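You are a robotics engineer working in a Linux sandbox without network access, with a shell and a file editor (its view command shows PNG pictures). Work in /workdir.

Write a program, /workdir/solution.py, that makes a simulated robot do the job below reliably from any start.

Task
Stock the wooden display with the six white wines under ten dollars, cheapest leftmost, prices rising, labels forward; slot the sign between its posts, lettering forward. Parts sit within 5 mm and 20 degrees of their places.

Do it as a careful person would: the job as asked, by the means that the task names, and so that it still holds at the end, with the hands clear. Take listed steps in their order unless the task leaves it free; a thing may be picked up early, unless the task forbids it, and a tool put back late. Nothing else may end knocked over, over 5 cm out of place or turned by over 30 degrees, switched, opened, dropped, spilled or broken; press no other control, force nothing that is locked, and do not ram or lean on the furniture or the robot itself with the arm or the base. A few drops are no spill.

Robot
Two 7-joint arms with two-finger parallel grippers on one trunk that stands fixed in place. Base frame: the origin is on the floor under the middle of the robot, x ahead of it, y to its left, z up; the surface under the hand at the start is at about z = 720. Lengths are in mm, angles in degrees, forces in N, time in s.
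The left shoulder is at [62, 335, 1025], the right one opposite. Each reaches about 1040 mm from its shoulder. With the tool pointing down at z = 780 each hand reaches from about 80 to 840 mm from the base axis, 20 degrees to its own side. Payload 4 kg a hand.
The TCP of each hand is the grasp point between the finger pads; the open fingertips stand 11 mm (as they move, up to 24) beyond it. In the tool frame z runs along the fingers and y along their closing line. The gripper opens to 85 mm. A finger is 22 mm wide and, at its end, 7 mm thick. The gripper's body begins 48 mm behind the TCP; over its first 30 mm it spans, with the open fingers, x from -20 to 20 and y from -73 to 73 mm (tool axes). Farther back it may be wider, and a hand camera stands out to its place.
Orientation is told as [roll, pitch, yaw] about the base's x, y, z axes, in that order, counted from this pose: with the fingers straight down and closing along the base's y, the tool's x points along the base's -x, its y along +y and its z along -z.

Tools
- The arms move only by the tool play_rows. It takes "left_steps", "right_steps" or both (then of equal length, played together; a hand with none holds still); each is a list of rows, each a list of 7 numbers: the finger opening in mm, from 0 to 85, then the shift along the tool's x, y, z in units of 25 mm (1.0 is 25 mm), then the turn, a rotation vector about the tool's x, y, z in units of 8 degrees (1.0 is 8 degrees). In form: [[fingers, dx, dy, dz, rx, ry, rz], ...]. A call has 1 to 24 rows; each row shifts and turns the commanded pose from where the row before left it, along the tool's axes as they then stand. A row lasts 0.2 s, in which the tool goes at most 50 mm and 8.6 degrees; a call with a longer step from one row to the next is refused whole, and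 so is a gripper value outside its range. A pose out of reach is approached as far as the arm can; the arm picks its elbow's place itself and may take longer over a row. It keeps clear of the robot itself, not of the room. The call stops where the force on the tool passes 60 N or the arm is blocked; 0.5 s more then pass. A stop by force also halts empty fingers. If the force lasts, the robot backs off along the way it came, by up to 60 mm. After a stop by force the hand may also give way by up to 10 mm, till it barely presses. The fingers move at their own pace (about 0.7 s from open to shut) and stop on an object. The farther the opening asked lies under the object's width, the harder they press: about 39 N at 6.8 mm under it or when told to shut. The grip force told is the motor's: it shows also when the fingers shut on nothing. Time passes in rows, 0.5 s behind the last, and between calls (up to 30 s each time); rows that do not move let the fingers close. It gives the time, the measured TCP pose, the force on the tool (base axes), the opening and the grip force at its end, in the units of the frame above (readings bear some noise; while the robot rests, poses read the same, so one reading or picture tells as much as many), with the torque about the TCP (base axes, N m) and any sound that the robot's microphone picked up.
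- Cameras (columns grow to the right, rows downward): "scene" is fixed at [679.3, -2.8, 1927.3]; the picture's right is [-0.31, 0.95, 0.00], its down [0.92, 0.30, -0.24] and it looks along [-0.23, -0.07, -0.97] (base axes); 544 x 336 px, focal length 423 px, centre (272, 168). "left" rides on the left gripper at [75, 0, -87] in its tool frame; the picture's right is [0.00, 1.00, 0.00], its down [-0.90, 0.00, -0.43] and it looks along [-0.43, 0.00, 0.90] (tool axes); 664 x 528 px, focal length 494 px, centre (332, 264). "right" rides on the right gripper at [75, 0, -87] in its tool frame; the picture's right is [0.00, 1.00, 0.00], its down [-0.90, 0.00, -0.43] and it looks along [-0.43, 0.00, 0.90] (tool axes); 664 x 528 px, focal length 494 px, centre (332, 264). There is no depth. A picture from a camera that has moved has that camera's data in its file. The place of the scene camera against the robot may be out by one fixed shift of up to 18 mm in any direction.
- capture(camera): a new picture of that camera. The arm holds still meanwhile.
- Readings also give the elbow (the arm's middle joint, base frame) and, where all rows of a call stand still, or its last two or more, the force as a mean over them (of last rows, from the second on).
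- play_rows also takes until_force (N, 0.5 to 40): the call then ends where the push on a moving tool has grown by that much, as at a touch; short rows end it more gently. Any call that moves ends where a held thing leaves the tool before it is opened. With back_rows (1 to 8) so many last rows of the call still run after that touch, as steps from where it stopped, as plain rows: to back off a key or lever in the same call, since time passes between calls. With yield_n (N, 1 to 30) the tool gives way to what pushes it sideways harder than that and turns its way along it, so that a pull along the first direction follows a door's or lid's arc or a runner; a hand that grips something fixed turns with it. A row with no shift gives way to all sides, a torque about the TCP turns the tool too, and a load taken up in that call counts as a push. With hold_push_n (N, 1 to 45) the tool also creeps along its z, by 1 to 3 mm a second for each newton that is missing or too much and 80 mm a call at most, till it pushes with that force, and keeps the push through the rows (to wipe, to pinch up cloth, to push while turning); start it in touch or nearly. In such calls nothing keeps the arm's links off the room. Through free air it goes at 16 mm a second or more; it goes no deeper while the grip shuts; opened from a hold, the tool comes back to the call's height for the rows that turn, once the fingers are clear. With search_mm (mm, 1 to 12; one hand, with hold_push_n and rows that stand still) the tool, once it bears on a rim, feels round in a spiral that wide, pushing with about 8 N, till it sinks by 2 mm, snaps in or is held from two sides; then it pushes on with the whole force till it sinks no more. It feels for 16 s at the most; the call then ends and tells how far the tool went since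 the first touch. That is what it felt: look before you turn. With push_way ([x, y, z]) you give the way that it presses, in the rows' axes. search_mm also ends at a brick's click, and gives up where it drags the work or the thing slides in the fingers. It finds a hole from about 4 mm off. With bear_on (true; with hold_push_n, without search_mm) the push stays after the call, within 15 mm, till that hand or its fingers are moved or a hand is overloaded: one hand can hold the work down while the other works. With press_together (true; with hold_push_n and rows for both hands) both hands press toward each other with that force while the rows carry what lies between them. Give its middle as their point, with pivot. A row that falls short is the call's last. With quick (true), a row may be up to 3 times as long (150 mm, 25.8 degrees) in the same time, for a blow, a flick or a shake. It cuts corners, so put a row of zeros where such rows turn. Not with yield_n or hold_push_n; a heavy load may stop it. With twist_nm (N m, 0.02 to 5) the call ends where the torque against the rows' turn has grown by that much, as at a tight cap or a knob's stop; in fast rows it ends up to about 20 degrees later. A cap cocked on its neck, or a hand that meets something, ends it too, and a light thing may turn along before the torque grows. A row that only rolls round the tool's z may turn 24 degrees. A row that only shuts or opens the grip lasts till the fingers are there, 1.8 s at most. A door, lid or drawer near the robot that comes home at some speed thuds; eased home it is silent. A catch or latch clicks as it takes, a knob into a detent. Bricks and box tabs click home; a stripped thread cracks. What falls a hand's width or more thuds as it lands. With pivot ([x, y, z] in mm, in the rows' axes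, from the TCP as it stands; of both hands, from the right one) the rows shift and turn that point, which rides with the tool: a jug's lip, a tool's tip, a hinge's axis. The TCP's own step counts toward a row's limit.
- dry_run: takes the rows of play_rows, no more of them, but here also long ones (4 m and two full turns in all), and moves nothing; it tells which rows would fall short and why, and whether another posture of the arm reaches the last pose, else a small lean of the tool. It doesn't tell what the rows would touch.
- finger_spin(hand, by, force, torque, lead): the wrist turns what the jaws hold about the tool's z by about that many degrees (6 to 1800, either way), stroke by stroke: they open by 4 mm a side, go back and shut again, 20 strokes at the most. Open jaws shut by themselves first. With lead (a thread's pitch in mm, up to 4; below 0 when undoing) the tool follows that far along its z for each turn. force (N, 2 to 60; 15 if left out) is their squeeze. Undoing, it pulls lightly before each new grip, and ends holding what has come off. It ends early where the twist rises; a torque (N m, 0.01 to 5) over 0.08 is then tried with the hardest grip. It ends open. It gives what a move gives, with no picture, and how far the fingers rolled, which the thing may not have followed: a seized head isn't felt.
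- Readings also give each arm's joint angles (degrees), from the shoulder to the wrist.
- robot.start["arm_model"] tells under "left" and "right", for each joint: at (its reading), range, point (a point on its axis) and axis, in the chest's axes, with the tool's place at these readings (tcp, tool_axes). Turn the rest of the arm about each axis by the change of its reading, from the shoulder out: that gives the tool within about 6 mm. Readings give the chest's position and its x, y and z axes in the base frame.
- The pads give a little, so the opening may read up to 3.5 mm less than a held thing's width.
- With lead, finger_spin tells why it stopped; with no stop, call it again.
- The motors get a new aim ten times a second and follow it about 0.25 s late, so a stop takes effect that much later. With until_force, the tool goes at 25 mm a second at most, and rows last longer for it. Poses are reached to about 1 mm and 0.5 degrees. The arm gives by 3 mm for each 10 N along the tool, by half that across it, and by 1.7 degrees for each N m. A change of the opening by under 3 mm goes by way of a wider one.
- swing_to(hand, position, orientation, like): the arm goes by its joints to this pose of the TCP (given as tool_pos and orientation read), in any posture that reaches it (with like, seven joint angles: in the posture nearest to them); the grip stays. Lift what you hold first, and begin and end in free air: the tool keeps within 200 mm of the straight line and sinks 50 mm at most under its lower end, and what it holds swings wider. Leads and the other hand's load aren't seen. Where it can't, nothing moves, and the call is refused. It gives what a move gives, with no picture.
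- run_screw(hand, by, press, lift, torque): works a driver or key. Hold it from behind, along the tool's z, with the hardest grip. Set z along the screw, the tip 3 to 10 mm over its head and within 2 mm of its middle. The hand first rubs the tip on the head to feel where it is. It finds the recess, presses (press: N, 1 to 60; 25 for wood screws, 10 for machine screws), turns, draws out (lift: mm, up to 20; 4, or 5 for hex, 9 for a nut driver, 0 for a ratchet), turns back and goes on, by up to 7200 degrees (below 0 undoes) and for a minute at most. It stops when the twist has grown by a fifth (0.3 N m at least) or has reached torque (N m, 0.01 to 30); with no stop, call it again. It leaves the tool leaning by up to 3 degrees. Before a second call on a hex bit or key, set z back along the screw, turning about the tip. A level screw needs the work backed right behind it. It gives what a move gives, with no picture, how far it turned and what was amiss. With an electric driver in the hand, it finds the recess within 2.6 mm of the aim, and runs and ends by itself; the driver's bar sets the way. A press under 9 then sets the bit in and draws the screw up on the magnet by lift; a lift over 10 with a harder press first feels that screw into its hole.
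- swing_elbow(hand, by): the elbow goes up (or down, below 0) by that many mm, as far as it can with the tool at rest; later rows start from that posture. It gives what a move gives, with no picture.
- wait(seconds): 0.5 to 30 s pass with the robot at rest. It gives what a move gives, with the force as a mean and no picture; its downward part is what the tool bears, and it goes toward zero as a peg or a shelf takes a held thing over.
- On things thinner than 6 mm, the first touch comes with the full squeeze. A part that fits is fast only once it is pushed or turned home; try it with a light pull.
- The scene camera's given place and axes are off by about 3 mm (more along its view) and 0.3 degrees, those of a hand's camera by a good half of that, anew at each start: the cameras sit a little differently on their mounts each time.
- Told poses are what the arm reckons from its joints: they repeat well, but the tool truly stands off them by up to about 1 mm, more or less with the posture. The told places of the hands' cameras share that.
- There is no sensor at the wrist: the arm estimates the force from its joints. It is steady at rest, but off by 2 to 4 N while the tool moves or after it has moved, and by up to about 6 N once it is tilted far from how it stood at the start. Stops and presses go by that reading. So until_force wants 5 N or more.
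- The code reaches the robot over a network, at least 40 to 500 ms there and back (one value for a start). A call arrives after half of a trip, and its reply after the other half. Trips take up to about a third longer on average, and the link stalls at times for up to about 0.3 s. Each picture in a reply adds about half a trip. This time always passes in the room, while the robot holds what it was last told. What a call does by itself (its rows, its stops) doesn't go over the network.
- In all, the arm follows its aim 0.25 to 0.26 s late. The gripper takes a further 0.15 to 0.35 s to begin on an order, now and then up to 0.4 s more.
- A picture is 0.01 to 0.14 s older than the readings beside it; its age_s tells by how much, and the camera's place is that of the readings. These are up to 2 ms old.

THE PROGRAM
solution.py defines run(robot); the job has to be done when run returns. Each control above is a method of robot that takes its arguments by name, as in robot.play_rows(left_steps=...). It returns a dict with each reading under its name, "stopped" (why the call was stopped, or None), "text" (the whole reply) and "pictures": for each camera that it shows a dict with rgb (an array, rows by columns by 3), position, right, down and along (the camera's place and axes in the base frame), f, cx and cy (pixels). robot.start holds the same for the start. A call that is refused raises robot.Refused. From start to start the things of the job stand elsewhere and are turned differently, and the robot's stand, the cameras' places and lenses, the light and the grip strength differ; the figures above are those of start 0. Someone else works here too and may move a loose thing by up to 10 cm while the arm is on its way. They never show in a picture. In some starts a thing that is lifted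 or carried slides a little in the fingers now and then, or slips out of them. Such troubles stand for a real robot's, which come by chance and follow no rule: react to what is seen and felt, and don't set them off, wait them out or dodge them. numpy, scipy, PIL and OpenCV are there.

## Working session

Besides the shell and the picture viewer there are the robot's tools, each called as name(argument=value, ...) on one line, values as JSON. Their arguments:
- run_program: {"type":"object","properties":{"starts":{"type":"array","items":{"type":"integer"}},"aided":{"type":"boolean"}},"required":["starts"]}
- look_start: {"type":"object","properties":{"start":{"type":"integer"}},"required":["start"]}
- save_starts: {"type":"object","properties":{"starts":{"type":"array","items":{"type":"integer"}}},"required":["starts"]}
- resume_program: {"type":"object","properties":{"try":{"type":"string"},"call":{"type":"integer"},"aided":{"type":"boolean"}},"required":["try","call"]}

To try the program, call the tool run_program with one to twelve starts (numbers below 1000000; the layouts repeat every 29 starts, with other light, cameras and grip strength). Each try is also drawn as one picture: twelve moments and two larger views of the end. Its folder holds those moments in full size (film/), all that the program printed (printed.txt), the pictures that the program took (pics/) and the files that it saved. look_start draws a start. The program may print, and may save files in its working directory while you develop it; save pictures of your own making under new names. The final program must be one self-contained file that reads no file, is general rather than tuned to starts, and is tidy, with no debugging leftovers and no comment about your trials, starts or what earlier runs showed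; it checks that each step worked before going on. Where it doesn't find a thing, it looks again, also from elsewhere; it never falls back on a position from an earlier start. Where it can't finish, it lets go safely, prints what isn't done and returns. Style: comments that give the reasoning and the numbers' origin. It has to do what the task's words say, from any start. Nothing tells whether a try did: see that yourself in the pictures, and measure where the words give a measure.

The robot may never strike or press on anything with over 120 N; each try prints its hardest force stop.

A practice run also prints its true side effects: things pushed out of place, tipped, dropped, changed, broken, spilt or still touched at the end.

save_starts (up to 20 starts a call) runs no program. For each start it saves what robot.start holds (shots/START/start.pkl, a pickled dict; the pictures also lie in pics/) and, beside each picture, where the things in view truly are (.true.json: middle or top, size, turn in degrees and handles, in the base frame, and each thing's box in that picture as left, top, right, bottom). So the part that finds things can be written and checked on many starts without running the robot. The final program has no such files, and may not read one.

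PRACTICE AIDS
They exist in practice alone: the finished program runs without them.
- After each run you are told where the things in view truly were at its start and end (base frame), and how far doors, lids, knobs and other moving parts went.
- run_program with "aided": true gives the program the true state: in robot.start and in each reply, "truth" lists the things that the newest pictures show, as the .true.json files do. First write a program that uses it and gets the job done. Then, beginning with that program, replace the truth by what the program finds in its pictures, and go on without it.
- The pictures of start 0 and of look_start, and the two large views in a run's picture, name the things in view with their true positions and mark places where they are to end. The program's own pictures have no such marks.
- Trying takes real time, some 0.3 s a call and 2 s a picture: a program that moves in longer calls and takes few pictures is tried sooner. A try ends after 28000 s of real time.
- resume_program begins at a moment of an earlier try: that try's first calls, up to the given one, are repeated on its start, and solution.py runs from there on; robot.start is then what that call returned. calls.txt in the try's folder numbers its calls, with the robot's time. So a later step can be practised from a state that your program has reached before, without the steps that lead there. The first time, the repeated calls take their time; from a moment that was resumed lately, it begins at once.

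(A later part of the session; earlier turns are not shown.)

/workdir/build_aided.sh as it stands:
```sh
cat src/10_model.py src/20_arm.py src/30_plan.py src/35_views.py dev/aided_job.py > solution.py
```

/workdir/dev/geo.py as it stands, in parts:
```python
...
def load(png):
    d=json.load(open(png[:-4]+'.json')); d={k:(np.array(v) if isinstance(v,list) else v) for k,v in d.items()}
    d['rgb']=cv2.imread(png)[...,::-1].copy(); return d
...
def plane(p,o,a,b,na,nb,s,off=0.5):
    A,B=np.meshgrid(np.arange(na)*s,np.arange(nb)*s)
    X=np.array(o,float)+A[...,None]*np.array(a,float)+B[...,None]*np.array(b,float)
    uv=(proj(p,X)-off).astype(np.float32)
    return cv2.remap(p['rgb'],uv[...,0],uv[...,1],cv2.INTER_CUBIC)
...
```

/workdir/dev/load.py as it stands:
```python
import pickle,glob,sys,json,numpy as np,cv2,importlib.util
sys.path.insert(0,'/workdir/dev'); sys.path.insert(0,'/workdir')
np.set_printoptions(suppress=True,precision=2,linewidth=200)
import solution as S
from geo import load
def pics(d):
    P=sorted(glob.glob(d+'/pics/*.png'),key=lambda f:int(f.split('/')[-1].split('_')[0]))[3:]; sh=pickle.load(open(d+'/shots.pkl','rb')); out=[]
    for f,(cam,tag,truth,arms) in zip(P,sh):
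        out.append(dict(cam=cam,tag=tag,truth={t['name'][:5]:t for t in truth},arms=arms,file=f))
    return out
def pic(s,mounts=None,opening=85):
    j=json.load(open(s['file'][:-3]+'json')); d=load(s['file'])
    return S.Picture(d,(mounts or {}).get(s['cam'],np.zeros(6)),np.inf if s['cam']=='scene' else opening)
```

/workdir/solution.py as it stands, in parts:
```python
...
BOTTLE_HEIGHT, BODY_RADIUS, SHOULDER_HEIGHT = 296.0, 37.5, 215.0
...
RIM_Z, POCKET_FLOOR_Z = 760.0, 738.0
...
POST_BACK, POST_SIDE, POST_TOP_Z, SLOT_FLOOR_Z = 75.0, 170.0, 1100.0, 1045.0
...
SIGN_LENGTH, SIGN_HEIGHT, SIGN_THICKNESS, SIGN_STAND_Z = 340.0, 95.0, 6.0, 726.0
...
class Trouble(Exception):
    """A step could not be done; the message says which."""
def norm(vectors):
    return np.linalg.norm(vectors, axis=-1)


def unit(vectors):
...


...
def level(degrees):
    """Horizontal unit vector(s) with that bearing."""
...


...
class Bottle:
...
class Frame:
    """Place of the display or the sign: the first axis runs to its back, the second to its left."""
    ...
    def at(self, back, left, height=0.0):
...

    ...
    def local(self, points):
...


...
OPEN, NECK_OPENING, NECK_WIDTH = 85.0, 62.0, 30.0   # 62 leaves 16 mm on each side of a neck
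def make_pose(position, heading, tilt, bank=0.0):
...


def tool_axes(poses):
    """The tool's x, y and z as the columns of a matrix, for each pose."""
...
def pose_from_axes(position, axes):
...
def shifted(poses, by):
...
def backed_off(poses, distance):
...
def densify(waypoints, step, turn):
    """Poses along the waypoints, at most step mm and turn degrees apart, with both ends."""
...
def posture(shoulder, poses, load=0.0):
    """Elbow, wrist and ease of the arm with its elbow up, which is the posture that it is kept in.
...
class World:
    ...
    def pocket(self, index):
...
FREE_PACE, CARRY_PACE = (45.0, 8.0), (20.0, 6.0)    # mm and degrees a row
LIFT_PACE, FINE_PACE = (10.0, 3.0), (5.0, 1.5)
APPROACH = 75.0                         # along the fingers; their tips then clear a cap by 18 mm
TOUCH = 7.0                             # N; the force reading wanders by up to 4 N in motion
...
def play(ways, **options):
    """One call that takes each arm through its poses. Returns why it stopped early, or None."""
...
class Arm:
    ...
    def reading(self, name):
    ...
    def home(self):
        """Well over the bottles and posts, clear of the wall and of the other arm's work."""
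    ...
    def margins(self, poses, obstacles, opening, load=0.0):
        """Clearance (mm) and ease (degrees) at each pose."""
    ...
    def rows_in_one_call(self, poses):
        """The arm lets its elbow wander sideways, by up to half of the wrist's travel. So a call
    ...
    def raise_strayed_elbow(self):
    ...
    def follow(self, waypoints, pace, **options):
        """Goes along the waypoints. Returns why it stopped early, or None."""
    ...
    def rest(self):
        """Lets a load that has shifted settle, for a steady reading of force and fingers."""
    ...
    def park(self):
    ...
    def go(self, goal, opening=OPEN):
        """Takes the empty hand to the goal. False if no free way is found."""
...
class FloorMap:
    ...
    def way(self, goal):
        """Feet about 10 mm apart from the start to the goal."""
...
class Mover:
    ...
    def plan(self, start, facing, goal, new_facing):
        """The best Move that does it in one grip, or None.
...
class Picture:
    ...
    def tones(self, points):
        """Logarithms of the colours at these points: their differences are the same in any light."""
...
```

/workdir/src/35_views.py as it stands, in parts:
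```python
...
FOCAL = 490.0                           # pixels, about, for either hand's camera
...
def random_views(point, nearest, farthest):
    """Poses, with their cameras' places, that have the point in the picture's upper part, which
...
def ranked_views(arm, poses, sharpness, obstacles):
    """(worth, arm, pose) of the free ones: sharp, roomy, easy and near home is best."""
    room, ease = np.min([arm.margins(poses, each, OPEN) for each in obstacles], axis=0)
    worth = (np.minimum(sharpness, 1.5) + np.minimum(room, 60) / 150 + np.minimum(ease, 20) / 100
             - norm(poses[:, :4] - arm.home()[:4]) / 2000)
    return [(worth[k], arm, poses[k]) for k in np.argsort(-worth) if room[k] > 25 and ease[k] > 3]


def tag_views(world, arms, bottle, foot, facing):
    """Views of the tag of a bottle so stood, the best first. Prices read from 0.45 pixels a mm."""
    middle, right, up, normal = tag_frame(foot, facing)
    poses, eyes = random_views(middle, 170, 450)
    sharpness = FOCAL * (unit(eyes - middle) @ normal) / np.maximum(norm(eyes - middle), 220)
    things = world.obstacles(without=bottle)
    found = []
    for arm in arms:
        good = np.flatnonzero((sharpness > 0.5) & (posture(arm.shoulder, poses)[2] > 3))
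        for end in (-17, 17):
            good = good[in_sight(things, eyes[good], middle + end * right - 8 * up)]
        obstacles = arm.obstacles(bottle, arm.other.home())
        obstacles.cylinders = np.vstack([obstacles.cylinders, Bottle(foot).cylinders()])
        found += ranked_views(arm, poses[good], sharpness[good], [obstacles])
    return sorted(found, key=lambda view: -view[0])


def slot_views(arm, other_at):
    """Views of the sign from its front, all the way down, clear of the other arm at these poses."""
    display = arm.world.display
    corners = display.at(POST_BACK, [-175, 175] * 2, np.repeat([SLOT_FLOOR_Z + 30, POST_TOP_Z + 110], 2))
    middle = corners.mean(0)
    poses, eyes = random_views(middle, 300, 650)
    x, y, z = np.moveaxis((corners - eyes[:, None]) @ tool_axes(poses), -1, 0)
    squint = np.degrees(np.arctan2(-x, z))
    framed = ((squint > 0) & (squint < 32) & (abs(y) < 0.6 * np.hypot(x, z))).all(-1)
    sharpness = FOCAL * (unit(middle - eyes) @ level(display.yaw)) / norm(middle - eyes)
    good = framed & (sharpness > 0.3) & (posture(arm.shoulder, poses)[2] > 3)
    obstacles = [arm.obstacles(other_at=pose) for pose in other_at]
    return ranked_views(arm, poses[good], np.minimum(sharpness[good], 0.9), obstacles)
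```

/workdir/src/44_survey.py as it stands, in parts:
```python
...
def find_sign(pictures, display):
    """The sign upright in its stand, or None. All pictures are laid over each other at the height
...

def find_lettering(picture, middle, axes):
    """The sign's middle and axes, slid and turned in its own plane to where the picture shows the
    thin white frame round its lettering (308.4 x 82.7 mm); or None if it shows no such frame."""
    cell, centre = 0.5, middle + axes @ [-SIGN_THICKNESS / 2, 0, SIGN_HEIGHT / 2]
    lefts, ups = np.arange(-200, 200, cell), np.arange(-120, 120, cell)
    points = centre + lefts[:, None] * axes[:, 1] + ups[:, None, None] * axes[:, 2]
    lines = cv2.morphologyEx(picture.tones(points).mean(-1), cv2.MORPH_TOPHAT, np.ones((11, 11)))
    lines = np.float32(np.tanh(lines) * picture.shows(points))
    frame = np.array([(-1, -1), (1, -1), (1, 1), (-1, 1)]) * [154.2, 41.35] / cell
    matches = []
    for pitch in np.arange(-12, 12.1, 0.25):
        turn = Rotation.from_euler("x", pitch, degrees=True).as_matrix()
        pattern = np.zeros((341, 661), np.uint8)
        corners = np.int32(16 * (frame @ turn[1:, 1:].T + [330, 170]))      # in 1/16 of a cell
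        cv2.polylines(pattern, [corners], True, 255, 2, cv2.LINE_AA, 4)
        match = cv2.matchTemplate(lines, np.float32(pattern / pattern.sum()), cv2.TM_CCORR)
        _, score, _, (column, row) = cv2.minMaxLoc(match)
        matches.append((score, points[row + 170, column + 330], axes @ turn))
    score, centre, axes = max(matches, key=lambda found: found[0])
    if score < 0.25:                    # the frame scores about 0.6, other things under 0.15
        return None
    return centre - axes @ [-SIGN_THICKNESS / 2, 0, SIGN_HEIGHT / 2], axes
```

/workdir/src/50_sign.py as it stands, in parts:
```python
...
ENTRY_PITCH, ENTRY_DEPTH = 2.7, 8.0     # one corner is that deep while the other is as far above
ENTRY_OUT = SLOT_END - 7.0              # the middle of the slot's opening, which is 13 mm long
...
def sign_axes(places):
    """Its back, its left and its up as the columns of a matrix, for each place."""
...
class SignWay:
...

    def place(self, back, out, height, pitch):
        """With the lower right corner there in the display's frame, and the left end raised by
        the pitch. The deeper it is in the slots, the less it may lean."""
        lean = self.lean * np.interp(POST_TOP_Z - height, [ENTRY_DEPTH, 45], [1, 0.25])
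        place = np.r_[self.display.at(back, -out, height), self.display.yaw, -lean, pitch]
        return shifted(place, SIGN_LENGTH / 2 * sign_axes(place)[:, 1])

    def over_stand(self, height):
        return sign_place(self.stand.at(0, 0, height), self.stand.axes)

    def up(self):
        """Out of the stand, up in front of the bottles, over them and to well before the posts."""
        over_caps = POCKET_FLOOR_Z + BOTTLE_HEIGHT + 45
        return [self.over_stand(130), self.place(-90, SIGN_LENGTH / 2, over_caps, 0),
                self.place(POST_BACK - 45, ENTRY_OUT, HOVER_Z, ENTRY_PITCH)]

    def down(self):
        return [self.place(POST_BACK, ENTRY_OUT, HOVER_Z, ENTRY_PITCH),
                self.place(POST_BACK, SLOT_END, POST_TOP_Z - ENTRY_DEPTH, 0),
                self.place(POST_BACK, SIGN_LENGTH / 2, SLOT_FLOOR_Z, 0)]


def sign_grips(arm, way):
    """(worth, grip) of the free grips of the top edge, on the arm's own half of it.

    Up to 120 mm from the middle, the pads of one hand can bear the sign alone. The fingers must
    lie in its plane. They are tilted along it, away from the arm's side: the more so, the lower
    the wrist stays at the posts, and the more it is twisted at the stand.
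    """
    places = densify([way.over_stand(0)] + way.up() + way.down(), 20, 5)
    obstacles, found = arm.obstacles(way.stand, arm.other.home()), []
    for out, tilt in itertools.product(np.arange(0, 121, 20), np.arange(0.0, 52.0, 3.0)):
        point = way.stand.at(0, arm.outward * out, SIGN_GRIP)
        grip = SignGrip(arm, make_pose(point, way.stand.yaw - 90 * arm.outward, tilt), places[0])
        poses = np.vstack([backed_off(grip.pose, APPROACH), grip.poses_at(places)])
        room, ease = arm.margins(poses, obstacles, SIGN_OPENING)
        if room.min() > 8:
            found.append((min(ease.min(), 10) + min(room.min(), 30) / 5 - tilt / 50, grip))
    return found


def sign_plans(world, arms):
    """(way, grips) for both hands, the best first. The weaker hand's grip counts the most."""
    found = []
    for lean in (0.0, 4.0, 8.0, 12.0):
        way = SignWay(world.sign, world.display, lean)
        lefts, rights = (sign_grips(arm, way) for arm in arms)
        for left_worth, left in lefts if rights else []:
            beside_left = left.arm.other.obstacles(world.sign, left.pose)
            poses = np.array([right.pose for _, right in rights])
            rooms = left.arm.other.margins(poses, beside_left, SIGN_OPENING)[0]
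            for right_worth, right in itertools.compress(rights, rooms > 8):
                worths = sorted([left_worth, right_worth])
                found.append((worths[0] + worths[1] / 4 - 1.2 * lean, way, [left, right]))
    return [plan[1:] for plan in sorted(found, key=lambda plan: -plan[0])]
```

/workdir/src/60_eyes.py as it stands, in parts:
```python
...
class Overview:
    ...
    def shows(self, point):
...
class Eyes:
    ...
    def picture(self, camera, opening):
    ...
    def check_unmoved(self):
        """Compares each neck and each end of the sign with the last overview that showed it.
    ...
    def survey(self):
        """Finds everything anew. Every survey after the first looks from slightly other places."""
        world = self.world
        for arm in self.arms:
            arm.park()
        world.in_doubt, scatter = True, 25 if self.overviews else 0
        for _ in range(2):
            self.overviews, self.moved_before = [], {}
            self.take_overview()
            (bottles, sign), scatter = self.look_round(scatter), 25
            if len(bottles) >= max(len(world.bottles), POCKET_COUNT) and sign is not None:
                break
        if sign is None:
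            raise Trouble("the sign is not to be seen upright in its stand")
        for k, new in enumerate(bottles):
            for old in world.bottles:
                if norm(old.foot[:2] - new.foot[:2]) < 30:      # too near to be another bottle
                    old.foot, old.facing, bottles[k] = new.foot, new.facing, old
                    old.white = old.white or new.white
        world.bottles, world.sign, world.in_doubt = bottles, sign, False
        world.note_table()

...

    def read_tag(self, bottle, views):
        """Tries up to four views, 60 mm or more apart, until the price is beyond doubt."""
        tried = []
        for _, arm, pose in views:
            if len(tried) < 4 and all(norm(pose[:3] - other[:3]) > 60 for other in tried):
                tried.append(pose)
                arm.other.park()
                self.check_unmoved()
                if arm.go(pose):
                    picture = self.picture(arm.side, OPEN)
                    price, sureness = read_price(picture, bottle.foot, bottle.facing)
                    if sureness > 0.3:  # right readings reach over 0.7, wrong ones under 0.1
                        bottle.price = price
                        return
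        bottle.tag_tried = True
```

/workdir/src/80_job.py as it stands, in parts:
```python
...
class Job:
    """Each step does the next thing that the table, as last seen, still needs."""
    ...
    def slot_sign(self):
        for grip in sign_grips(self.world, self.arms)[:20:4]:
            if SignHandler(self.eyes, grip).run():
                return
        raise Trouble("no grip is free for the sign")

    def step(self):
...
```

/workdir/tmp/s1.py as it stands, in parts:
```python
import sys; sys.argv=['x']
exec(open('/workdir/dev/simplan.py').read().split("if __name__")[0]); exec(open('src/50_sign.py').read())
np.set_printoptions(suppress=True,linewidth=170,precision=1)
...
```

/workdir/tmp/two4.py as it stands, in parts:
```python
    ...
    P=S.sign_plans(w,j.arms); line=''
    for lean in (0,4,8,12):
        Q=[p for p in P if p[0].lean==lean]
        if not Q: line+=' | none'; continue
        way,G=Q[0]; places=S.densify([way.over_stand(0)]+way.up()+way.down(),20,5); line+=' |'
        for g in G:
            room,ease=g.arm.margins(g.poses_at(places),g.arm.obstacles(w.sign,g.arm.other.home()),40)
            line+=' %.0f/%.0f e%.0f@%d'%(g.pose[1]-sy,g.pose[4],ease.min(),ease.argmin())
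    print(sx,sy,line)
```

resume_program(try="023_start8", call=276, aided=true)

```text
start 8: the program ran to its end; ended at 668 s after 53 calls; force stops 0; side effects: none; picture: runs/029_start8/film.png
truly, at the start (base frame, mm): pinot gris bottle middle [454.0, 421.0, 868.0], turned -43.0 degrees; riesling bottle middle [490.0, -309.0, 868.0], turned 50.0 degrees; chenin blanc bottle middle [706.0, -280.0, 868.0], turned -2.0 degrees; chardonnay bottle middle [433.0, 159.0, 868.0], turned 167.0 degrees; sauvignon blanc bottle middle [334.0, 301.0, 868.0], turned 104.0 degrees; viognier bottle middle [335.0, -326.0, 868.0], turned 86.0 degrees; chalkboard sign middle [315.0, 65.0, 773.0], turned -90.0 degrees; muscadet bottle middle [289.0, -183.0, 868.0], turned -114.0 degrees
truly, at the end (base frame, mm): pinot gris bottle middle [520.0, 290.0, 886.0], turned -90.0 degrees; riesling bottle middle [520.0, 199.0, 886.0], turned -89.0 degrees; chenin blanc bottle middle [519.0, 108.0, 886.0], turned -90.0 degrees; chardonnay bottle middle [519.0, 19.0, 886.0], turned -93.0 degrees; sauvignon blanc bottle middle [519.0, -71.0, 886.0], turned -90.0 degrees; viognier bottle middle [519.0, -161.0, 886.0], turned -90.0 degrees; chalkboard sign middle [600.0, 66.0, 1092.0], turned -90.0 degrees; semillon bottle middle [480.0, 552.0, 868.0], turned -60.0 degrees; merlot bottle middle [289.0, 443.0, 868.0], turned -76.0 degrees
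165.5 [  75.5 -165.    74.5  174.6] [1093.  1108.5] [-0.5  3.2 -2.5] 0.1
    167.0 [  75.2 -167.3   75.5  172.3] [1091.2 1107.8] [ 1.9  2.6 -1.7] -0.1
    168.5 [  75.3 -168.4   75.6  171.2] [1092.  1108.1] [ 1.8  3.9 -2.3] -0.1
    170.0 [  74.8 -169.7   75.5  169.9] [1092.  1108.4] [ 0.9  3.4 -2.9] -0.1
    171.5 [  75.  -171.5   74.8  168.1] [1092.1 1107.8] [ 2.4  3.4 -3.6] 0.2
    173.0 [  75.1 -171.4   74.5  168.2] [1092.3 1108.7] [ 1.5  6.1 -1.5] -0.0
    174.5 [  75.2 -171.4   74.   168.2] [1092.1 1109.7] [ 1.3 14.4  1. ] -0.1
    back [  75.2 -171.7   75.9  168.1] [1092.3 1106.4] [1.2 9.6 1.9] -0.1
    level [  74.8 -171.8   75.4  168.2] [1091.2 1091. ] [1.5 0.3 1.1] -0.0
    deep [  75.  -169.8   75.5  170.2] [1070.6 1070.4] [ 0.4 -1.8  0.1] -0.0
    (0, 1) [  75.1 -169.8   75.4  170.2] [1070.7 1070.3] [-0.3 -4.3  1.2] 0.1
    (0, 2) [  76.  -169.8   75.9  170.2] [1070.2 1069. ] [-2.8 -4.1  0.2] 0.4
    (0, 3) [  76.4 -169.8   76.1  170.2] [1070.3 1069.1] [-6.8 -5.2 -2.5] 0.5
    (0, 4) [  76.8 -169.8   76.4  170.1] [1070.3 1069.1] [-14.   -4.5  -3.1] 0.3
    mid [  77.  -169.8   76.5  170.2] [1070.2 1069.2] [-10.   -6.2  -5.1] -0.0
    (0, -1) [  76.7 -169.9   76.5  170.1] [1070.3 1069.1] [-2.  -7.  -4.5] -0.6
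    (0, -2) [  75.4 -170.    75.5  170. ] [1070.  1070.6] [ 2.  -7.3 -3.8] -0.5
    (0, -3) [  75.3 -169.8   74.9  170.2] [1069.8 1070.6] [12.9 -8.4 -2.9] -0.7
    mid [  74.8 -170.    74.6  170. ] [1071.  1070.7] [  9.8 -10.5  -3.6] 0.0
    (1, 1) [  74.8 -169.9   74.6  170.1] [1071.  1070.7] [  9.8 -10.3  -1.3] 0.0
    (1, 2) [  74.8 -169.9   74.7  170.1] [1071.  1070.7] [ 9.4 -5.9  1.3] -0.0
    (1, 3) [  74.7 -170.    74.8  170. ] [1069.8 1070.6] [10.4  1.6  2.6] -0.0
    (1, 4) [  74.6 -171.    74.5  169. ] [1068.2 1070. ] [10.6  6.6 -0.9] 0.1
    (1, 5) [  75.1 -171.7   74.1  168.3] [1067.8 1070.2] [10.4 12.3 -1.3] 0.2
    mid [  75.1 -171.7   74.4  168.3] [1067.9 1070.1] [ 8.1  4.8 -3.3] 0.1
    (1, -1) [  74.6 -171.1   75.   168.9] [1071.8 1069.3] [ 5.7 -1.5 -3.3] 0.1
    (1, -2) [  74.8 -169.9   74.9  170.1] [1071.8 1069.7] [ 7.1 -7.4 -2.6] 0.0
    (1, -3) [  74.8 -169.8   74.9  170.2] [1071.7 1069.8] [  7.  -15.   -2.3] -0.0
    mid [  74.9 -169.8   75.   170.2] [1071.1 1069.7] [  7.6 -13.9   0.6] -0.2
    floor [  75.  -169.6   75.1  170.4] [1044.9 1045.4] [  6.5 -16.    8.5] -0.0
True
{'name': 'chalkboard sign', 'centre': [600.0, 66.0, 1092.0], 'size': [340.0, 6.0, 95.0], 'yaw': -90.0, 'tilt': 0, 'foot_top_z': [1045.0, 1140.0]}
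```

```bash
cd /workdir && grep -h "tried" runs/0[12]*/log.txt | awk '{print $4,$5,$6}' | sort | uniq -c; grep -h SIGN runs/014_start5/log.txt runs/0*_start5/log.txt | sort -u | head; python - <<'EOF'
def sub(f,a,b):
    s=open(f).read(); assert s.count(a)==1,(f,a,s.count(a)); open(f,'w').write(s.replace(a,b))
s=open('src/50_sign.py').read()
a=s.index('    def place(self, back, out, height, pitch):'); b=s.index('    def over_stand')
s=s[:a]+'''    def place(self, backs, out, depth, pitch):
        """With the lower right corner that far out and that deep under the posts' tops, the left
        end raised by the pitch, and the right and left corner that far behind the slots' line.
        The deeper it is, the less it may lean: the lean takes 1.2 of the 2 mm of play."""
        lean = min(self.lean, np.degrees(1.2 / max(depth, 1)))
        yaw = self.display.yaw + np.degrees((backs[0] - backs[1]) / SIGN_LENGTH)
        place = np.r_[self.display.at(POST_BACK + backs[0], -out, POST_TOP_Z - depth), yaw, -lean, pitch]
        return shifted(place, SIGN_LENGTH / 2 * sign_axes(place)[:, 1])

'''+s[b:]
a=s.index('    def up(self):'); b=s.index('def sign_grips')
s=s[:a]+'''    def up(self):
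        """Out of the stand, up in front of the bottles, over them and to well before the posts."""
        over_caps = POST_TOP_Z - (POCKET_FLOOR_Z + BOTTLE_HEIGHT + 45)
        return [self.over_stand(130), self.place((-165, -165), SIGN_LENGTH / 2, over_caps, 0),
                self.place((-45, -45), ENTRY_OUT, -ENTRY_DEPTH, ENTRY_PITCH)]

    def down(self, backs=(0, 0), out=SIGN_LENGTH / 2):
        """From just inside both slots to a little under their floors."""
        return [self.place(backs, out, depth, 0)
                for depth in np.geomspace(ENTRY_DEPTH, POST_TOP_Z - SLOT_FLOOR_Z + 3, 6)]

    def whole(self):
        hover = self.place((0, 0), ENTRY_OUT, -ENTRY_DEPTH, ENTRY_PITCH)
        entry = self.place((0, 0), ENTRY_OUT, ENTRY_DEPTH, ENTRY_PITCH)
        return np.vstack([densify([self.over_stand(0), *self.up(), hover], 25, 5), entry, self.down()])


'''+s[b:]
s=s.replace('places = densify([way.over_stand(0)] + way.up() + way.down(), 20, 5)','places = way.whole()').replace('np.arange(0, 121, 20)','np.arange(-40, 121, 20)').replace('(0.0, 4.0, 8.0, 12.0)','(0.0, 3.0, 6.0, 9.0)')
open('src/50_sign.py','w').write(s)
EOF
cat src/*.py > solution.py; sed -i 's/places=S.densify(\[way.over_stand(0)\]+way.up()+way.down(),20,5)/places=way.whole()/; s/(0,4,8,12)/(0,3,6,9)/; s/ease.argmin())/ease.argmin()-len(ease))/' tmp/two4.py; python tmp/two4.py
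```

```text
      2 (75.0, 1.5) False
      9 (75.0, 1.5) True
      2 (77.5, 2.0) True
315 -35  | 80/27 e3@-31 -80/18 e2@-31 | 100/21 e5@-8 -80/15 e4@-31 | 100/18 e6@-31 -100/6 e7@-31 | 120/9 e8@-8 -100/6 e7@-31
315 15  | 80/24 e1@-31 -80/21 e5@-31 | 100/18 e2@-31 -80/18 e7@-31 | 100/12 e5@-31 -100/12 e8@-31 | 120/6 e6@-31 -100/9 e8@-3
315 65  | 100/21 e-2@-31 -60/27 e8@-8 | 120/12 e-0@-31 -60/24 e9@-31 | 100/6 e4@-31 -120/12 e9@-3 | 100/0 e6@-3 -120/12 e9@-3
315 165  | none | 120/33 e-6@-31 20/39 e-6@-8 | 120/27 e-1@-31 0/36 e7@-3 | 120/27 e-1@-31 0/36 e7@-3
365 -85  | 60/45 e-7@-31 -40/30 e-5@-8 | 80/39 e1@-8 -40/27 e6@-8 | 120/33 e8@-8 -40/21 e9@-31 | 120/30 e11@-31 -40/21 e9@-31
365 -35  | 100/39 e-4@-8 0/36 e0@-8 | 80/36 e3@-8 -40/30 e7@-8 | 80/33 e9@-31 -60/24 e9@-31 | 120/24 e10@-31 -40/24 e10@-3
365 15  | none | 120/33 e4@-31 20/39 e6@-31 | 100/27 e7@-31 -40/30 e12@-31 | 120/21 e8@-31 -40/30 e12@-31
365 65  | none | none | 120/27 e5@-31 0/36 e6@-3 | 120/27 e5@-31 0/36 e6@-3
365 115  | none | none | none | none
415 -85  | none | none | none | none
415 -35  | none | none | none | none
```

```bash
cd /workdir && python - <<'EOF'
import glob,re,numpy as np
np.set_printoptions(suppress=True,precision=2,linewidth=200)
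R=[]
for f in sorted(glob.glob('runs/02[23]*/log.txt')):
    l=[l for l in open(f) if 'SURVEY' in l][0]
    dx,dy,dyaw,sx,sy,syaw=map(float,re.findall(r'-?\d+\.?\d*',l.split('display')[1])[:6])
    tx=round((dx-25)/50)*50+25; ty=round((dy-15)/50)*50+15
    tr=[l.split()[3:] for l in open(f) if 'tried' in l]
    arm=[l.split()[3] for l in open(f) if 'SIGN' in l]
    R.append((dx-tx,dy-ty,dyaw)); print(f[5:16],np.array(R[-1]),(tx,ty),arm[-1:],[t[-1] for t in tr])
print(np.mean(R,0),np.std(R,0))
EOF
```

```text
022_start2/ [-1.4   0.   -0.02] (525, -35) ['left'] ['False', 'True']
023_start1/ [-1.    0.5   0.01] (575, -35) ['right'] ['True']
023_start12 [-0.7 -1.  -0. ] (575, -35) ['right'] ['False', 'True']
023_start13 [-0.8  -0.9   0.01] (525, -35) ['left'] []
023_start14 [ 0.   -0.1  -0.12] (525, 165) [] []
023_start15 [1.5  0.3  0.01] (575, -35) ['right'] ['True']
023_start18 [-0.3   0.2  -0.11] (525, 65) ['right'] ['True']
023_start19 [0.2  0.4  0.03] (575, 65) ['left'] ['True']
023_start3/ [ 0.2   0.9  -0.05] (525, 15) ['left'] ['True']
023_start35 [ 0.3  -0.6   0.05] (575, -85) ['right'] ['True']
023_start4/ [-0.2   0.6  -0.02] (575, -35) ['right'] ['True']
023_start8/ [-1.  -2.2  0. ] (525, 65) ['right'] ['True']
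023_start9/ [ 0.7  -1.2  -0.16] (525, 65) ['right'] ['True']
[-0.19 -0.24 -0.03] [0.77 0.85 0.06]
```

```bash
cd /workdir && cat > src/50_sign.py <<'EOF'


# ---------------------------------------------------------------------------------------------
# Planning the sign's move. Its place is the middle of its lower edge and three turns in degrees:
# about the upright, about its length (the lean) and in its own plane (the pitch).
# ---------------------------------------------------------------------------------------------

SIGN_GRIP = SIGN_HEIGHT - 12.0          # the pads lie on the board, the tilted palm just over it
SLOT_DEPTH = POST_TOP_Z - SLOT_FLOOR_Z
SLOT_END = 171.0                        # from the display's middle; the board has 1 mm of play
ENTRY_OUT = SLOT_END - 6.5              # the middle of the slot's opening, which is 13 mm long
ENTRY_PITCH, ENTRY_DEPTH = 2.7, 8.0     # one corner is that deep while the other is as far above


def sign_place(middle, axes):
    return np.r_[middle, Rotation.from_matrix(axes).as_euler("ZYX", degrees=True)]


def sign_axes(places):
    """Its back, its left and its up as the columns of a matrix, for each place."""
    return Rotation.from_euler("ZYX", places[..., 3:], degrees=True).as_matrix()


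@dataclass
class SignGrip:
    """A hand on the sign: the tool's pose while the sign has that place."""
    arm: Arm
    pose: np.ndarray
    place: np.ndarray

    def poses_at(self, places):
        turns = sign_axes(places) @ sign_axes(self.place).T
        positions = places[..., :3] + turns @ (self.pose - self.place)[:3]
        return pose_from_axes(positions, turns @ tool_axes(self.pose))

    def tilted(self, by):
        return SignGrip(self.arm, self.pose + [0, 0, 0, 0, by, 0], self.place)


@dataclass
class SignWay:
    """The sign's way from its stand into the slots, with its right corner first.

    The posts are high and far, at the end of the arms' reach. It helps to lean the sign toward
    the robot there, and more so to take steeper grips on the way.
    """
    stand: Frame
    display: Frame
    lean: float
    retilt: float

    def place(self, backs, out, depth, pitch):
        """With the right and the left lower corner that far behind the slots' line, the right one
        that far out and that deep under the posts' tops, and the left end raised by the pitch.
        In the slots the lean may take 1.2 of the 2 mm of play, half of that on each side."""
        slant = min(np.radians(self.lean), 1.2 / max(depth, 1))
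        corner = self.display.at(POST_BACK + backs[0] + slant * max(depth, 0) / 2, -out)
        yaw = self.display.yaw + np.degrees((backs[0] - backs[1]) / SIGN_LENGTH)
        place = np.r_[corner[:2], POST_TOP_Z - depth, yaw, -np.degrees(slant), pitch]
        return shifted(place, SIGN_LENGTH / 2 * sign_axes(place)[:, 1])

    def over_stand(self, height, back=0.0):
        return sign_place(self.stand.at(back, 0, height), self.stand.axes)

    @property
    def lifted(self):
        return self.over_stand(130)

    @property
    def before_caps(self):
        """45 mm higher than the caps in the display, and 90 mm in front of them."""
        depth = POST_TOP_Z - (POCKET_FLOOR_Z + BOTTLE_HEIGHT + 45)
        return self.place([-POST_BACK - 90] * 2, SIGN_LENGTH / 2, depth, 0)

    def over_posts(self, back=0.0):
        return self.place([back, back], ENTRY_OUT, -ENTRY_DEPTH, ENTRY_PITCH)

    @property
    def before_posts(self):
        return self.over_posts(-45)

    def down(self, backs=(0, 0), out=SIGN_LENGTH / 2):
        """From just inside both slots to a little under their floors."""
        depths = np.geomspace(ENTRY_DEPTH, SLOT_DEPTH + 3, 6)
        return np.array([self.place(backs, out, depth, 0) for depth in depths])


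def sign_grips(arm, way):
    """(worth, grip) of the free grips of the top edge.

    Up to 120 mm from the middle, the pads of one hand can bear the sign alone. The fingers must
    lie in its plane. They are tilted along it, away from the arm's side: the more so, the lower
    the wrist stays at the posts, and the more it is twisted at the stand.
    """
    first = densify([way.over_stand(0), way.lifted, way.before_caps], 25, 5)
    second = densify([way.before_caps, way.before_posts, way.over_posts()], 25, 5)
    second = np.vstack([second, way.down()])
    obstacles, found = arm.obstacles(way.stand, arm.other.home()), []
    for out, tilt in itertools.product(np.arange(-40, 121, 20), np.arange(0.0, 46.0, 3.0)):
        point = way.stand.at(0, arm.outward * out, SIGN_GRIP)
        grip = SignGrip(arm, make_pose(point, way.stand.yaw - 90 * arm.outward, tilt), first[0])
        poses = np.vstack([backed_off(grip.pose, APPROACH), grip.poses_at(first),
                           grip.tilted(way.retilt).poses_at(second)])
        room, ease = arm.margins(poses, obstacles, OPEN)
        if room.min() > 8:
            found.append((min(ease.min(), 8) + min(room.min(), 30) / 5 - tilt / 50, grip))
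    return found


def sign_plans(world, arms):
    """(way, grips) for both hands, the best first. The worse of the two grips counts the most. A
    lean costs play in the slots, and a change of grips leaves the sign to one hand for a while."""
    found = []
    for lean, retilt in ((0, 0), (3, 0), (6, 0), (9, 0), (0, 21), (6, 21)):
        way = SignWay(world.sign, world.display, lean, retilt)
        lefts, rights = (sign_grips(arm, way) for arm in arms)
        right_poses = np.array([right.pose for _, right in rights])
        for left_worth, left in lefts if rights else []:
            rooms = arms[1].margins(right_poses, arms[1].obstacles(world.sign, left.pose), OPEN)[0]
            for right_worth, right in itertools.compress(rights, rooms > 8):
                worse, better = sorted([left_worth, right_worth])
                found.append((worse + better / 4 - 0.7 * lean - retilt / 2, way, [left, right]))
    return [plan[1:] for plan in sorted(found, key=lambda plan: -plan[0])]
EOF
cat > src/75_slot.py <<'EOF'


# ---------------------------------------------------------------------------------------------
# Handling the sign
# ---------------------------------------------------------------------------------------------

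SLOT_PACE, CREEP_PACE = (2.5, 0.4), (0.7, 0.4)  # a stop comes 0.25 s late: by 3 mm and by 1 mm
SLOT_SEARCH = (0, 1.5, -1.5, 3, -3, 4.5, -4.5)  # each try covers the 2 mm of play


class SignHandler:
    """Slots the sign with both hands. Held at two points it can't turn between the pads, so the
    hands' poses tell where it is and a touch at its corners is felt; nor does it fall if one hand
    loses its hold."""

    def __init__(self, eyes, way, grips):
        self.eyes, self.way, self.grips = eyes, way, list(grips)
        self.arms = [grip.arm for grip in grips]
        self.retilted = 0.0

    @property
    def holding(self):
        return [abs(arm.reading("finger_gap") - SIGN_THICKNESS) < 3.5 for arm in self.arms]

    @property
    def place(self):
        """By the turn and shift that best take the hands from their grips to where they are."""
        def marks(poses):
            axes = np.swapaxes(tool_axes(np.array(poses)), 1, 2)
            points = np.array(poses)[:, None, :3] + 20 * np.hstack([axes, -axes])
            return points.mean((0, 1)), (points - points.mean((0, 1))).reshape(-1, 3)

        then, before = marks([grip.pose for grip in self.grips])
        now, after = marks([arm.pose for arm in self.arms])
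        turn, start = Rotation.align_vectors(after, before)[0].as_matrix(), self.grips[0].place
        return sign_place(now + turn @ (start[:3] - then), turn @ sign_axes(start))

    @property
    def corners(self):
        """The lower corners, right and left."""
        place = self.place
        return place[:3] + np.outer([-1, 1], sign_axes(place)[:, 1]) * SIGN_LENGTH / 2

    def set_fingers(self, opening):
        for arm in self.arms:
            arm.opening = opening
        play({arm: [arm.pose, arm.pose] for arm in self.arms})

    def move(self, places, pace, **options):
        """Takes the sign through these places. Returns why it stopped early, or None.

        In each call the hands make one and the same rigid move from where they are, so that no
        strain builds up between them.
        """
        while len(places):
            here = self.place
            places = densify(np.vstack([here, places]), *pace)[1:]
            ways = {arm: SignGrip(arm, arm.pose, here).poses_at(places) for arm in self.arms}
            count = min(arm.rows_in_one_call(poses) for arm, poses in ways.items())
            stopped = play({arm: poses[:count] for arm, poses in ways.items()}, **options)
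            if stopped:
                return stopped
            places = places[count:]
            for arm in self.arms if pace == CARRY_PACE else []:
                arm.raise_strayed_elbow()
        return None

    def check_hold(self):
        if not all(self.holding):
            for arm in self.arms:
                arm.rest()
        if not all(self.holding):
            raise Trouble("the sign slipped out of the fingers")

    def carry(self, place):
        for _ in range(3):
            stopped = self.move([place], CARRY_PACE)
            self.check_hold()
            if not stopped:
                return
        raise Trouble("the sign didn't get to the posts: %s" % stopped)

    def feel(self, places, pace):
        """Goes until it touches. Returns how deep the right and the left corner then are."""
        self.move(places, pace, until_force=TOUCH)
        self.check_hold()
        return POST_TOP_Z - self.corners[:, 2]

    def retilt(self, by):
        """One hand after the other takes a new grip at the same point."""
        for k, arm in enumerate(self.arms if by else []):
            self.check_hold()
            pose = arm.pose + [0, 0, 0, 0, by, 0]
            arm.set_fingers(SIGN_THICKNESS + 12)
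            arm.follow([pose], CARRY_PACE)
            arm.set_fingers(0)
            self.grips[k] = self.grips[k].tilted(by)
        self.retilted += by

    def enter_right(self):
        """Finds the right slot with the lower corner, then its end. Returns where they are."""
        way = self.way
        for back in SLOT_SEARCH:
            self.feel([way.over_posts(back)], FINE_PACE)
            entry = way.place([back, back], ENTRY_OUT, ENTRY_DEPTH, ENTRY_PITCH)
            if self.feel([entry], SLOT_PACE)[0] > ENTRY_DEPTH / 2:
                self.feel([way.place([back, back], SLOT_END + 5, ENTRY_DEPTH, ENTRY_PITCH)], CREEP_PACE)
                return back, -way.display.local(self.corners[0])[1] - 1
            self.move([way.over_posts(back)], FINE_PACE)
        raise Trouble("the sign's right corner doesn't find its slot")

    def enter_left(self, right_back, out):
        """With the right corner at its slot's end, the left one can only miss across its slot."""
        for back in SLOT_SEARCH[:5]:
            backs = [right_back, right_back + back]
            raised = self.way.place(backs, out, ENTRY_DEPTH, ENTRY_PITCH)
            self.feel([raised], SLOT_PACE)
            if self.feel([self.way.place(backs, out, ENTRY_DEPTH, 0)], SLOT_PACE)[1] > ENTRY_DEPTH / 2:
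                return backs
            self.move([raised], SLOT_PACE)
        raise Trouble("the sign's left corner doesn't find its slot")

    def insert(self):
        """Corner by corner, since a level sign would have to hit both slots within 1 mm."""
        right_back, out = self.enter_right()
        down = self.way.down(self.enter_left(right_back, out), out)
        for _ in range(6):              # the slots' sides may rub enough to stop the arms early
            depths = self.feel(down[down[:, 2] < max(self.place[2], SLOT_FLOOR_Z)], SLOT_PACE)
            if depths.min() > SLOT_DEPTH - 2.5:
                return
        raise Trouble("the sign sticks in its slots")

    def draw_out(self):
        """Straight up, and from the posts' tops on into the lean."""
        rise = POST_TOP_Z + ENTRY_DEPTH - self.corners[:, 2].min()
        back, left = self.way.display.local(self.corners)
        places = self.way.down(back - POST_BACK, -left[0])[::-1]
        places = [*places[places[:, 2] > self.place[2]], self.way.over_posts()]
        if rise > 2:
            self.move(places, FINE_PACE)

    def slot(self):
        self.carry(self.way.lifted)
        self.carry(self.way.before_caps)
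        self.retilt(self.way.retilt)
        self.carry(self.way.before_posts)
        for tries_left in (1, 0):
            try:
                return self.insert()
            except Trouble:
                self.draw_out()
                if not (tries_left and all(self.holding)):
                    self.move([self.way.before_posts], FINE_PACE)
                    raise

    def put_back(self):
        """From anywhere on its way to the posts, into its stand."""
        way = self.way
        if self.place[2] > way.lifted[2] + 10:
            self.move([way.before_caps], CARRY_PACE)
            self.retilt(-self.retilted)
        self.move([way.lifted, way.over_stand(35)], CARRY_PACE)
        for back in SLOT_SEARCH:
            self.move([way.over_stand(35, back)], FINE_PACE)
            self.move([way.over_stand(-2, back)], FINE_PACE, until_force=TOUCH)
            if self.place[2] < way.stand.origin[2] + 8:
                return

    def take(self):
        self.eyes.check_unmoved()
        self.eyes.check_sign_from_above()
        for grip in self.grips:
            if grip.arm.follow([grip.pose], CARRY_PACE, until_force=TOUCH):
                raise Trouble("a hand touched something on its way to the sign")
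        self.set_fingers(0)
        if not all(self.holding):
            raise Trouble("the fingers missed the sign")

    def run(self):
        """False if a hand finds no way to its grip."""
        if not all(grip.arm.go(backed_off(grip.pose, APPROACH)) for grip in self.grips):
            return False
        try:
            self.take()
            self.slot()
        except Trouble:
            try:
                if any(self.holding):
                    self.put_back()
            finally:
                self.set_fingers(OPEN)
                for arm in self.arms:
                    arm.follow([backed_off(arm.pose, APPROACH)], CARRY_PACE)
            raise
        self.set_fingers(OPEN)
        self.draw_out()                 # the open hands go back the way that they came
        return True
EOF
python - <<'EOF'
def sub(f,a,b):
    s=open(f).read(); assert s.count(a)==1,(f,a,s.count(a)); open(f,'w').write(s.replace(a,b))
sub('src/60_eyes.py','''    def read_tag(self, bottle, views):''','''    def check_sign_from_above(self):
        """With both hands just over it, where they hide it from the fixed camera."""
        pictures = [self.picture(arm.side, OPEN) for arm in self.arms]
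        seen, known = find_sign(pictures, self.world.display), self.world.sign
        ends = [-SIGN_LENGTH / 2, SIGN_LENGTH / 2]
        if seen is None or norm(seen.at(0, ends) - known.at(0, ends)).max() > 5:
            raise Trouble("the sign seems to have been moved")

    def see_slotted_sign(self):
        """Whether the sign sits home with its lettering forward; from up to three places."""
        sign, tried = self.world.sign, []
        for _, arm, pose in slot_views(self.world, self.arms):
            if len(tried) < 3 and all(norm(pose[:3] - other[:3]) > 60 for other in tried):
                tried.append(pose)
                arm.other.park()
                found = arm.go(pose) and find_lettering(self.picture(arm.side, OPEN), sign)
                if found and norm(found[0] - sign.origin) < 5 and abs(found[1]) < 2:
                    return True
        return False

    def read_tag(self, bottle, views):''')
s=open('src/35_views.py').read(); s=s[:s.index('def slot_views')]+'''def slot_views(world, arms):
    """Views of the whole sign between its posts, from its front, the best first."""
    corners = world.sign.at(0, [-175, 175] * 2, np.repeat([0, SIGN_HEIGHT], 2))
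    middle = corners.mean(0)
    poses, eyes = random_views(middle, 300, 650)
    x, y, z = np.moveaxis((corners - eyes[:, None]) @ tool_axes(poses), -1, 0)
    squint = np.degrees(np.arctan2(-x, z))
    framed = ((squint > 0) & (squint < 32) & (abs(y) < 0.6 * np.hypot(x, z))).all(-1)
    sharpness = FOCAL * (unit(middle - eyes) @ level(world.sign.yaw)) / norm(middle - eyes)
    found = []
    for arm in arms:
        good = framed & (sharpness > 0.3) & (posture(arm.shoulder, poses)[2] > 3)
        obstacles = arm.obstacles(other_at=arm.other.home())
        found += ranked_views(arm, poses[good], np.minimum(sharpness[good], 0.9), obstacles)
    return sorted(found, key=lambda view: -view[0])
'''
s=s.replace('room, ease = np.min([arm.margins(poses, each, OPEN) for each in obstacles], axis=0)','room, ease = arm.margins(poses, obstacles, OPEN)').replace('sharpness[good], [obstacles])','sharpness[good], obstacles)')
open('src/35_views.py','w').write(s)
s=open('src/44_survey.py').read(); s=s[:s.index('def find_lettering')].rstrip('\n')+'''


def find_lettering(picture, sign):
    """The sign's origin and pitch, slid and turned in its own plane to where the picture shows the
    thin white frame round its lettering (308.4 x 82.7 mm); or None if it shows no such frame."""
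    cell = 0.5
    lefts, ups = np.arange(-200, 200, cell), np.arange(-120, 120, cell)
    points = sign.at(-SIGN_THICKNESS / 2, lefts, SIGN_HEIGHT / 2 + ups[:, None])
    lines = cv2.morphologyEx(picture.tones(points).mean(-1), cv2.MORPH_TOPHAT, np.ones((11, 11)))
    lines = np.float32(np.tanh(lines) * picture.shows(points))
    frame = np.array([-1 - 1j, 1 - 1j, 1 + 1j, -1 + 1j])
    frame = (154.2 * frame.real + 41.35j * frame.imag) / cell
    matches = []
    for pitch in np.arange(-12, 12.1, 0.25):
        corners = 16 * (frame * np.exp(1j * np.radians(pitch)) + 330 + 170j)    # in 1/16 of a cell
        pattern = np.zeros((341, 661), np.uint8)
        cv2.polylines(pattern, [np.int32([corners.real, corners.imag]).T], True, 255, 2, cv2.LINE_AA, 4)
        match = cv2.matchTemplate(lines, np.float32(pattern / pattern.sum()), cv2.TM_CCORR)
        _, score, _, (column, row) = cv2.minMaxLoc(match)
        matches.append((score, sign.at(0, lefts[column + 330], ups[row + 170]), pitch))
    score, origin, pitch = max(matches, key=lambda found: found[0])
    return (origin, pitch) if score > 0.25 else None    # the frame scores 0.6, all else under 0.15
'''
open('src/44_survey.py','w').write(s)
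sub('src/80_job.py','''        for grip in sign_grips(self.world, self.arms)[:20:4]:
            if SignHandler(self.eyes, grip).run():
                return
        raise Trouble("no grip is free for the sign")
''','''        world = self.world
        for way, grips in sign_plans(world, self.arms)[:40:8]:
            for arm in self.arms:
                arm.park()
            if SignHandler(self.eyes, way, grips).run():
                world.sign = Frame(world.display.at(POST_BACK, 0, SLOT_FLOOR_Z), world.display.yaw)
                self.sign_slotted = True
                return
        raise Trouble("no grips are free for the sign")
''')
EOF
cat > tmp/two5.py <<'EOF'
import sys,time,itertools; sys.path.insert(0,'/workdir/dev')
from load import *
import multiprocessing as mp
def one(a):
    sx,sy=a
    class R: start=pickle.load(open('/workdir/shots/2/start.pkl','rb'))
    j=S.Job(R); w=j.world; w.in_doubt=False
    w.display=S.Frame(np.array([sx+210.,sy,0]),0.); w.sign=S.Frame(np.array([sx,sy,726.]),0.)
    for (x,y),f in [((-20,378),-166),((-20,-248),156),((-20,-506),140),((171,487),-150)]: w.bottles.append(S.Bottle(np.array([sx+x,sy+y,720.]),f))
    for i in range(6): w.bottles.append(S.Bottle(w.pocket(i),180.))
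    t=time.time(); P=S.sign_plans(w,j.arms); t=time.time()-t
    if not P: return '%d %d none'%a
    way,G=P[0]; line='%d %d n=%d lean %d retilt %d'%(sx,sy,len(P),way.lean,way.retilt)
    first=S.densify([way.over_stand(0),way.lifted,way.before_caps],25,5); second=np.vstack([S.densify([way.before_caps,way.before_posts,way.over_posts()],25,5),way.down()])
    for g in G:
        room,ease=g.arm.margins(np.vstack([g.poses_at(first),g.tilted(way.retilt).poses_at(second)]),g.arm.obstacles(w.sign,g.arm.other.home()),85)
        line+=' | %.0f/%.0f room %.0f e%.0f %.0f'%(g.pose[1]-sy,g.pose[4],room.min(),ease[:len(first)].min(),ease[len(first):].min())
    w.sign=S.Frame(w.display.at(75,0,1045),0.); V=S.slot_views(w,j.arms)
    return line+' %.1fs views %d %s'%(t,len(V),V and (round(V[0][0],2),V[0][1].side,V[0][2].round()))
with mp.Pool(2) as P: print('\n'.join(P.map(one,[(315,-85),(315,-35),(315,15),(315,65),(315,115),(315,165),(315,215),(365,-85),(365,-35),(365,15),(365,65),(365,115),(365,165),(415,-85),(415,-35),(415,65),(415,165),(465,-85),(265,15)])))
EOF
cat src/*.py > solution.py; python tmp/two5.py
```

```text
315 -85 n=3562 lean 6 retilt 0 | 120/21 room 43 e8 11 | -80/3 room 62 e6 7 11.4s views 363 (np.float64(1.32), 'right', array([ 377., -112., 1237.,    1.,   65.,    0.]))
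315 -35 n=3167 lean 6 retilt 0 | 100/18 room 58 e6 9 | -100/6 room 40 e7 8 10.2s views 400 (np.float64(1.32), 'left', array([ 387.,   16., 1249.,  -11.,   63.,    0.]))
315 15 n=2612 lean 6 retilt 0 | 100/12 room 57 e5 6 | -100/12 room 30 e8 11 10.0s views 419 (np.float64(1.34), 'right', array([ 406.,  -77., 1215.,   20.,   61.,    0.]))
315 65 n=1978 lean 6 retilt 0 | 100/6 room 55 e4 4 | -120/12 room 11 e10 9 12.1s views 412 (np.float64(1.34), 'right', array([ 406.,  -27., 1215.,   20.,   61.,    0.]))
315 115 n=1484 lean 6 retilt 0 | 120/0 room 39 e1 4 | -80/21 room 20 e8 10 9.4s views 403 (np.float64(1.33), 'right', array([ 406.,   23., 1215.,   20.,   61.,    0.]))
315 165 n=1141 lean 6 retilt 0 | 120/27 room 44 e-1 9 | 0/36 room 12 e12 7 8.2s views 391 (np.float64(1.33), 'right', array([ 406.,   73., 1215.,   20.,   61.,    0.]))
315 215 n=928 lean 0 retilt 21 | 100/27 room 35 e1 -1 | -60/21 room 37 e12 9 6.9s views 382 (np.float64(1.35), 'right', array([ 413.,   73., 1199.,   27.,   70.,    0.]))
365 -85 n=2412 lean 6 retilt 0 | 120/33 room 35 e9 8 | -40/21 room 56 e9 9 7.9s views 571 (np.float64(1.32), 'right', array([ 427., -112., 1237.,    1.,   65.,    0.]))
365 -35 n=2208 lean 6 retilt 0 | 100/30 room 58 e9 8 | -40/24 room 43 e11 9 8.6s views 615 (np.float64(1.32), 'left', array([ 437.,   16., 1249.,  -11.,   63.,    0.]))
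365 15 n=1727 lean 6 retilt 0 | 120/27 room 44 e6 8 | -20/30 room 29 e14 8 8.4s views 632 (np.float64(1.34), 'right', array([ 456.,  -77., 1215.,   20.,   61.,    0.]))
365 65 n=1216 lean 6 retilt 0 | 120/27 room 44 e5 7 | 0/36 room 12 e17 6 8.0s views 632 (np.float64(1.34), 'right', array([ 456.,  -27., 1215.,   20.,   61.,    0.]))
365 115 n=848 lean 0 retilt 21 | 100/30 room 30 e5 5 | -40/27 room 30 e12 12 7.9s views 630 (np.float64(1.33), 'right', array([ 456.,   23., 1215.,   20.,   61.,    0.]))
365 165 n=546 lean 6 retilt 21 | 100/27 room 35 e6 7 | -60/21 room 37 e14 10 6.5s views 618 (np.float64(1.35), 'right', array([ 463.,   23., 1199.,   27.,   70.,    0.]))
415 -85 n=306 lean 6 retilt 21 | 120/30 room 37 e19 9 | -20/24 room 51 e17 11 5.3s views 814 (np.float64(1.33), 'right', array([ 408., -141., 1247.,    1.,   66.,    0.]))
415 -35 n=308 lean 6 retilt 21 | 120/30 room 37 e16 11 | -20/24 room 51 e18 9 5.4s views 859 (np.float64(1.33), 'right', array([ 408.,  -91., 1247.,    1.,   66.,    0.]))
415 65 n=147 lean 6 retilt 21 | 120/33 room 33 e12 10 | -20/30 room 29 e18 9 5.8s views 861 (np.float64(1.33), 'right', array([ 506.,  -27., 1215.,   20.,   61.,    0.]))
415 165 none
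465 -85 none
265 15 n=1540 lean 3 retilt 0 | 120/3 room 39 e1 1 | -120/3 room 26 e5 6 10.5s views 242 (np.float64(1.32), 'right', array([ 356.,  -77., 1215.,   20.,   61.,    0.]))
```

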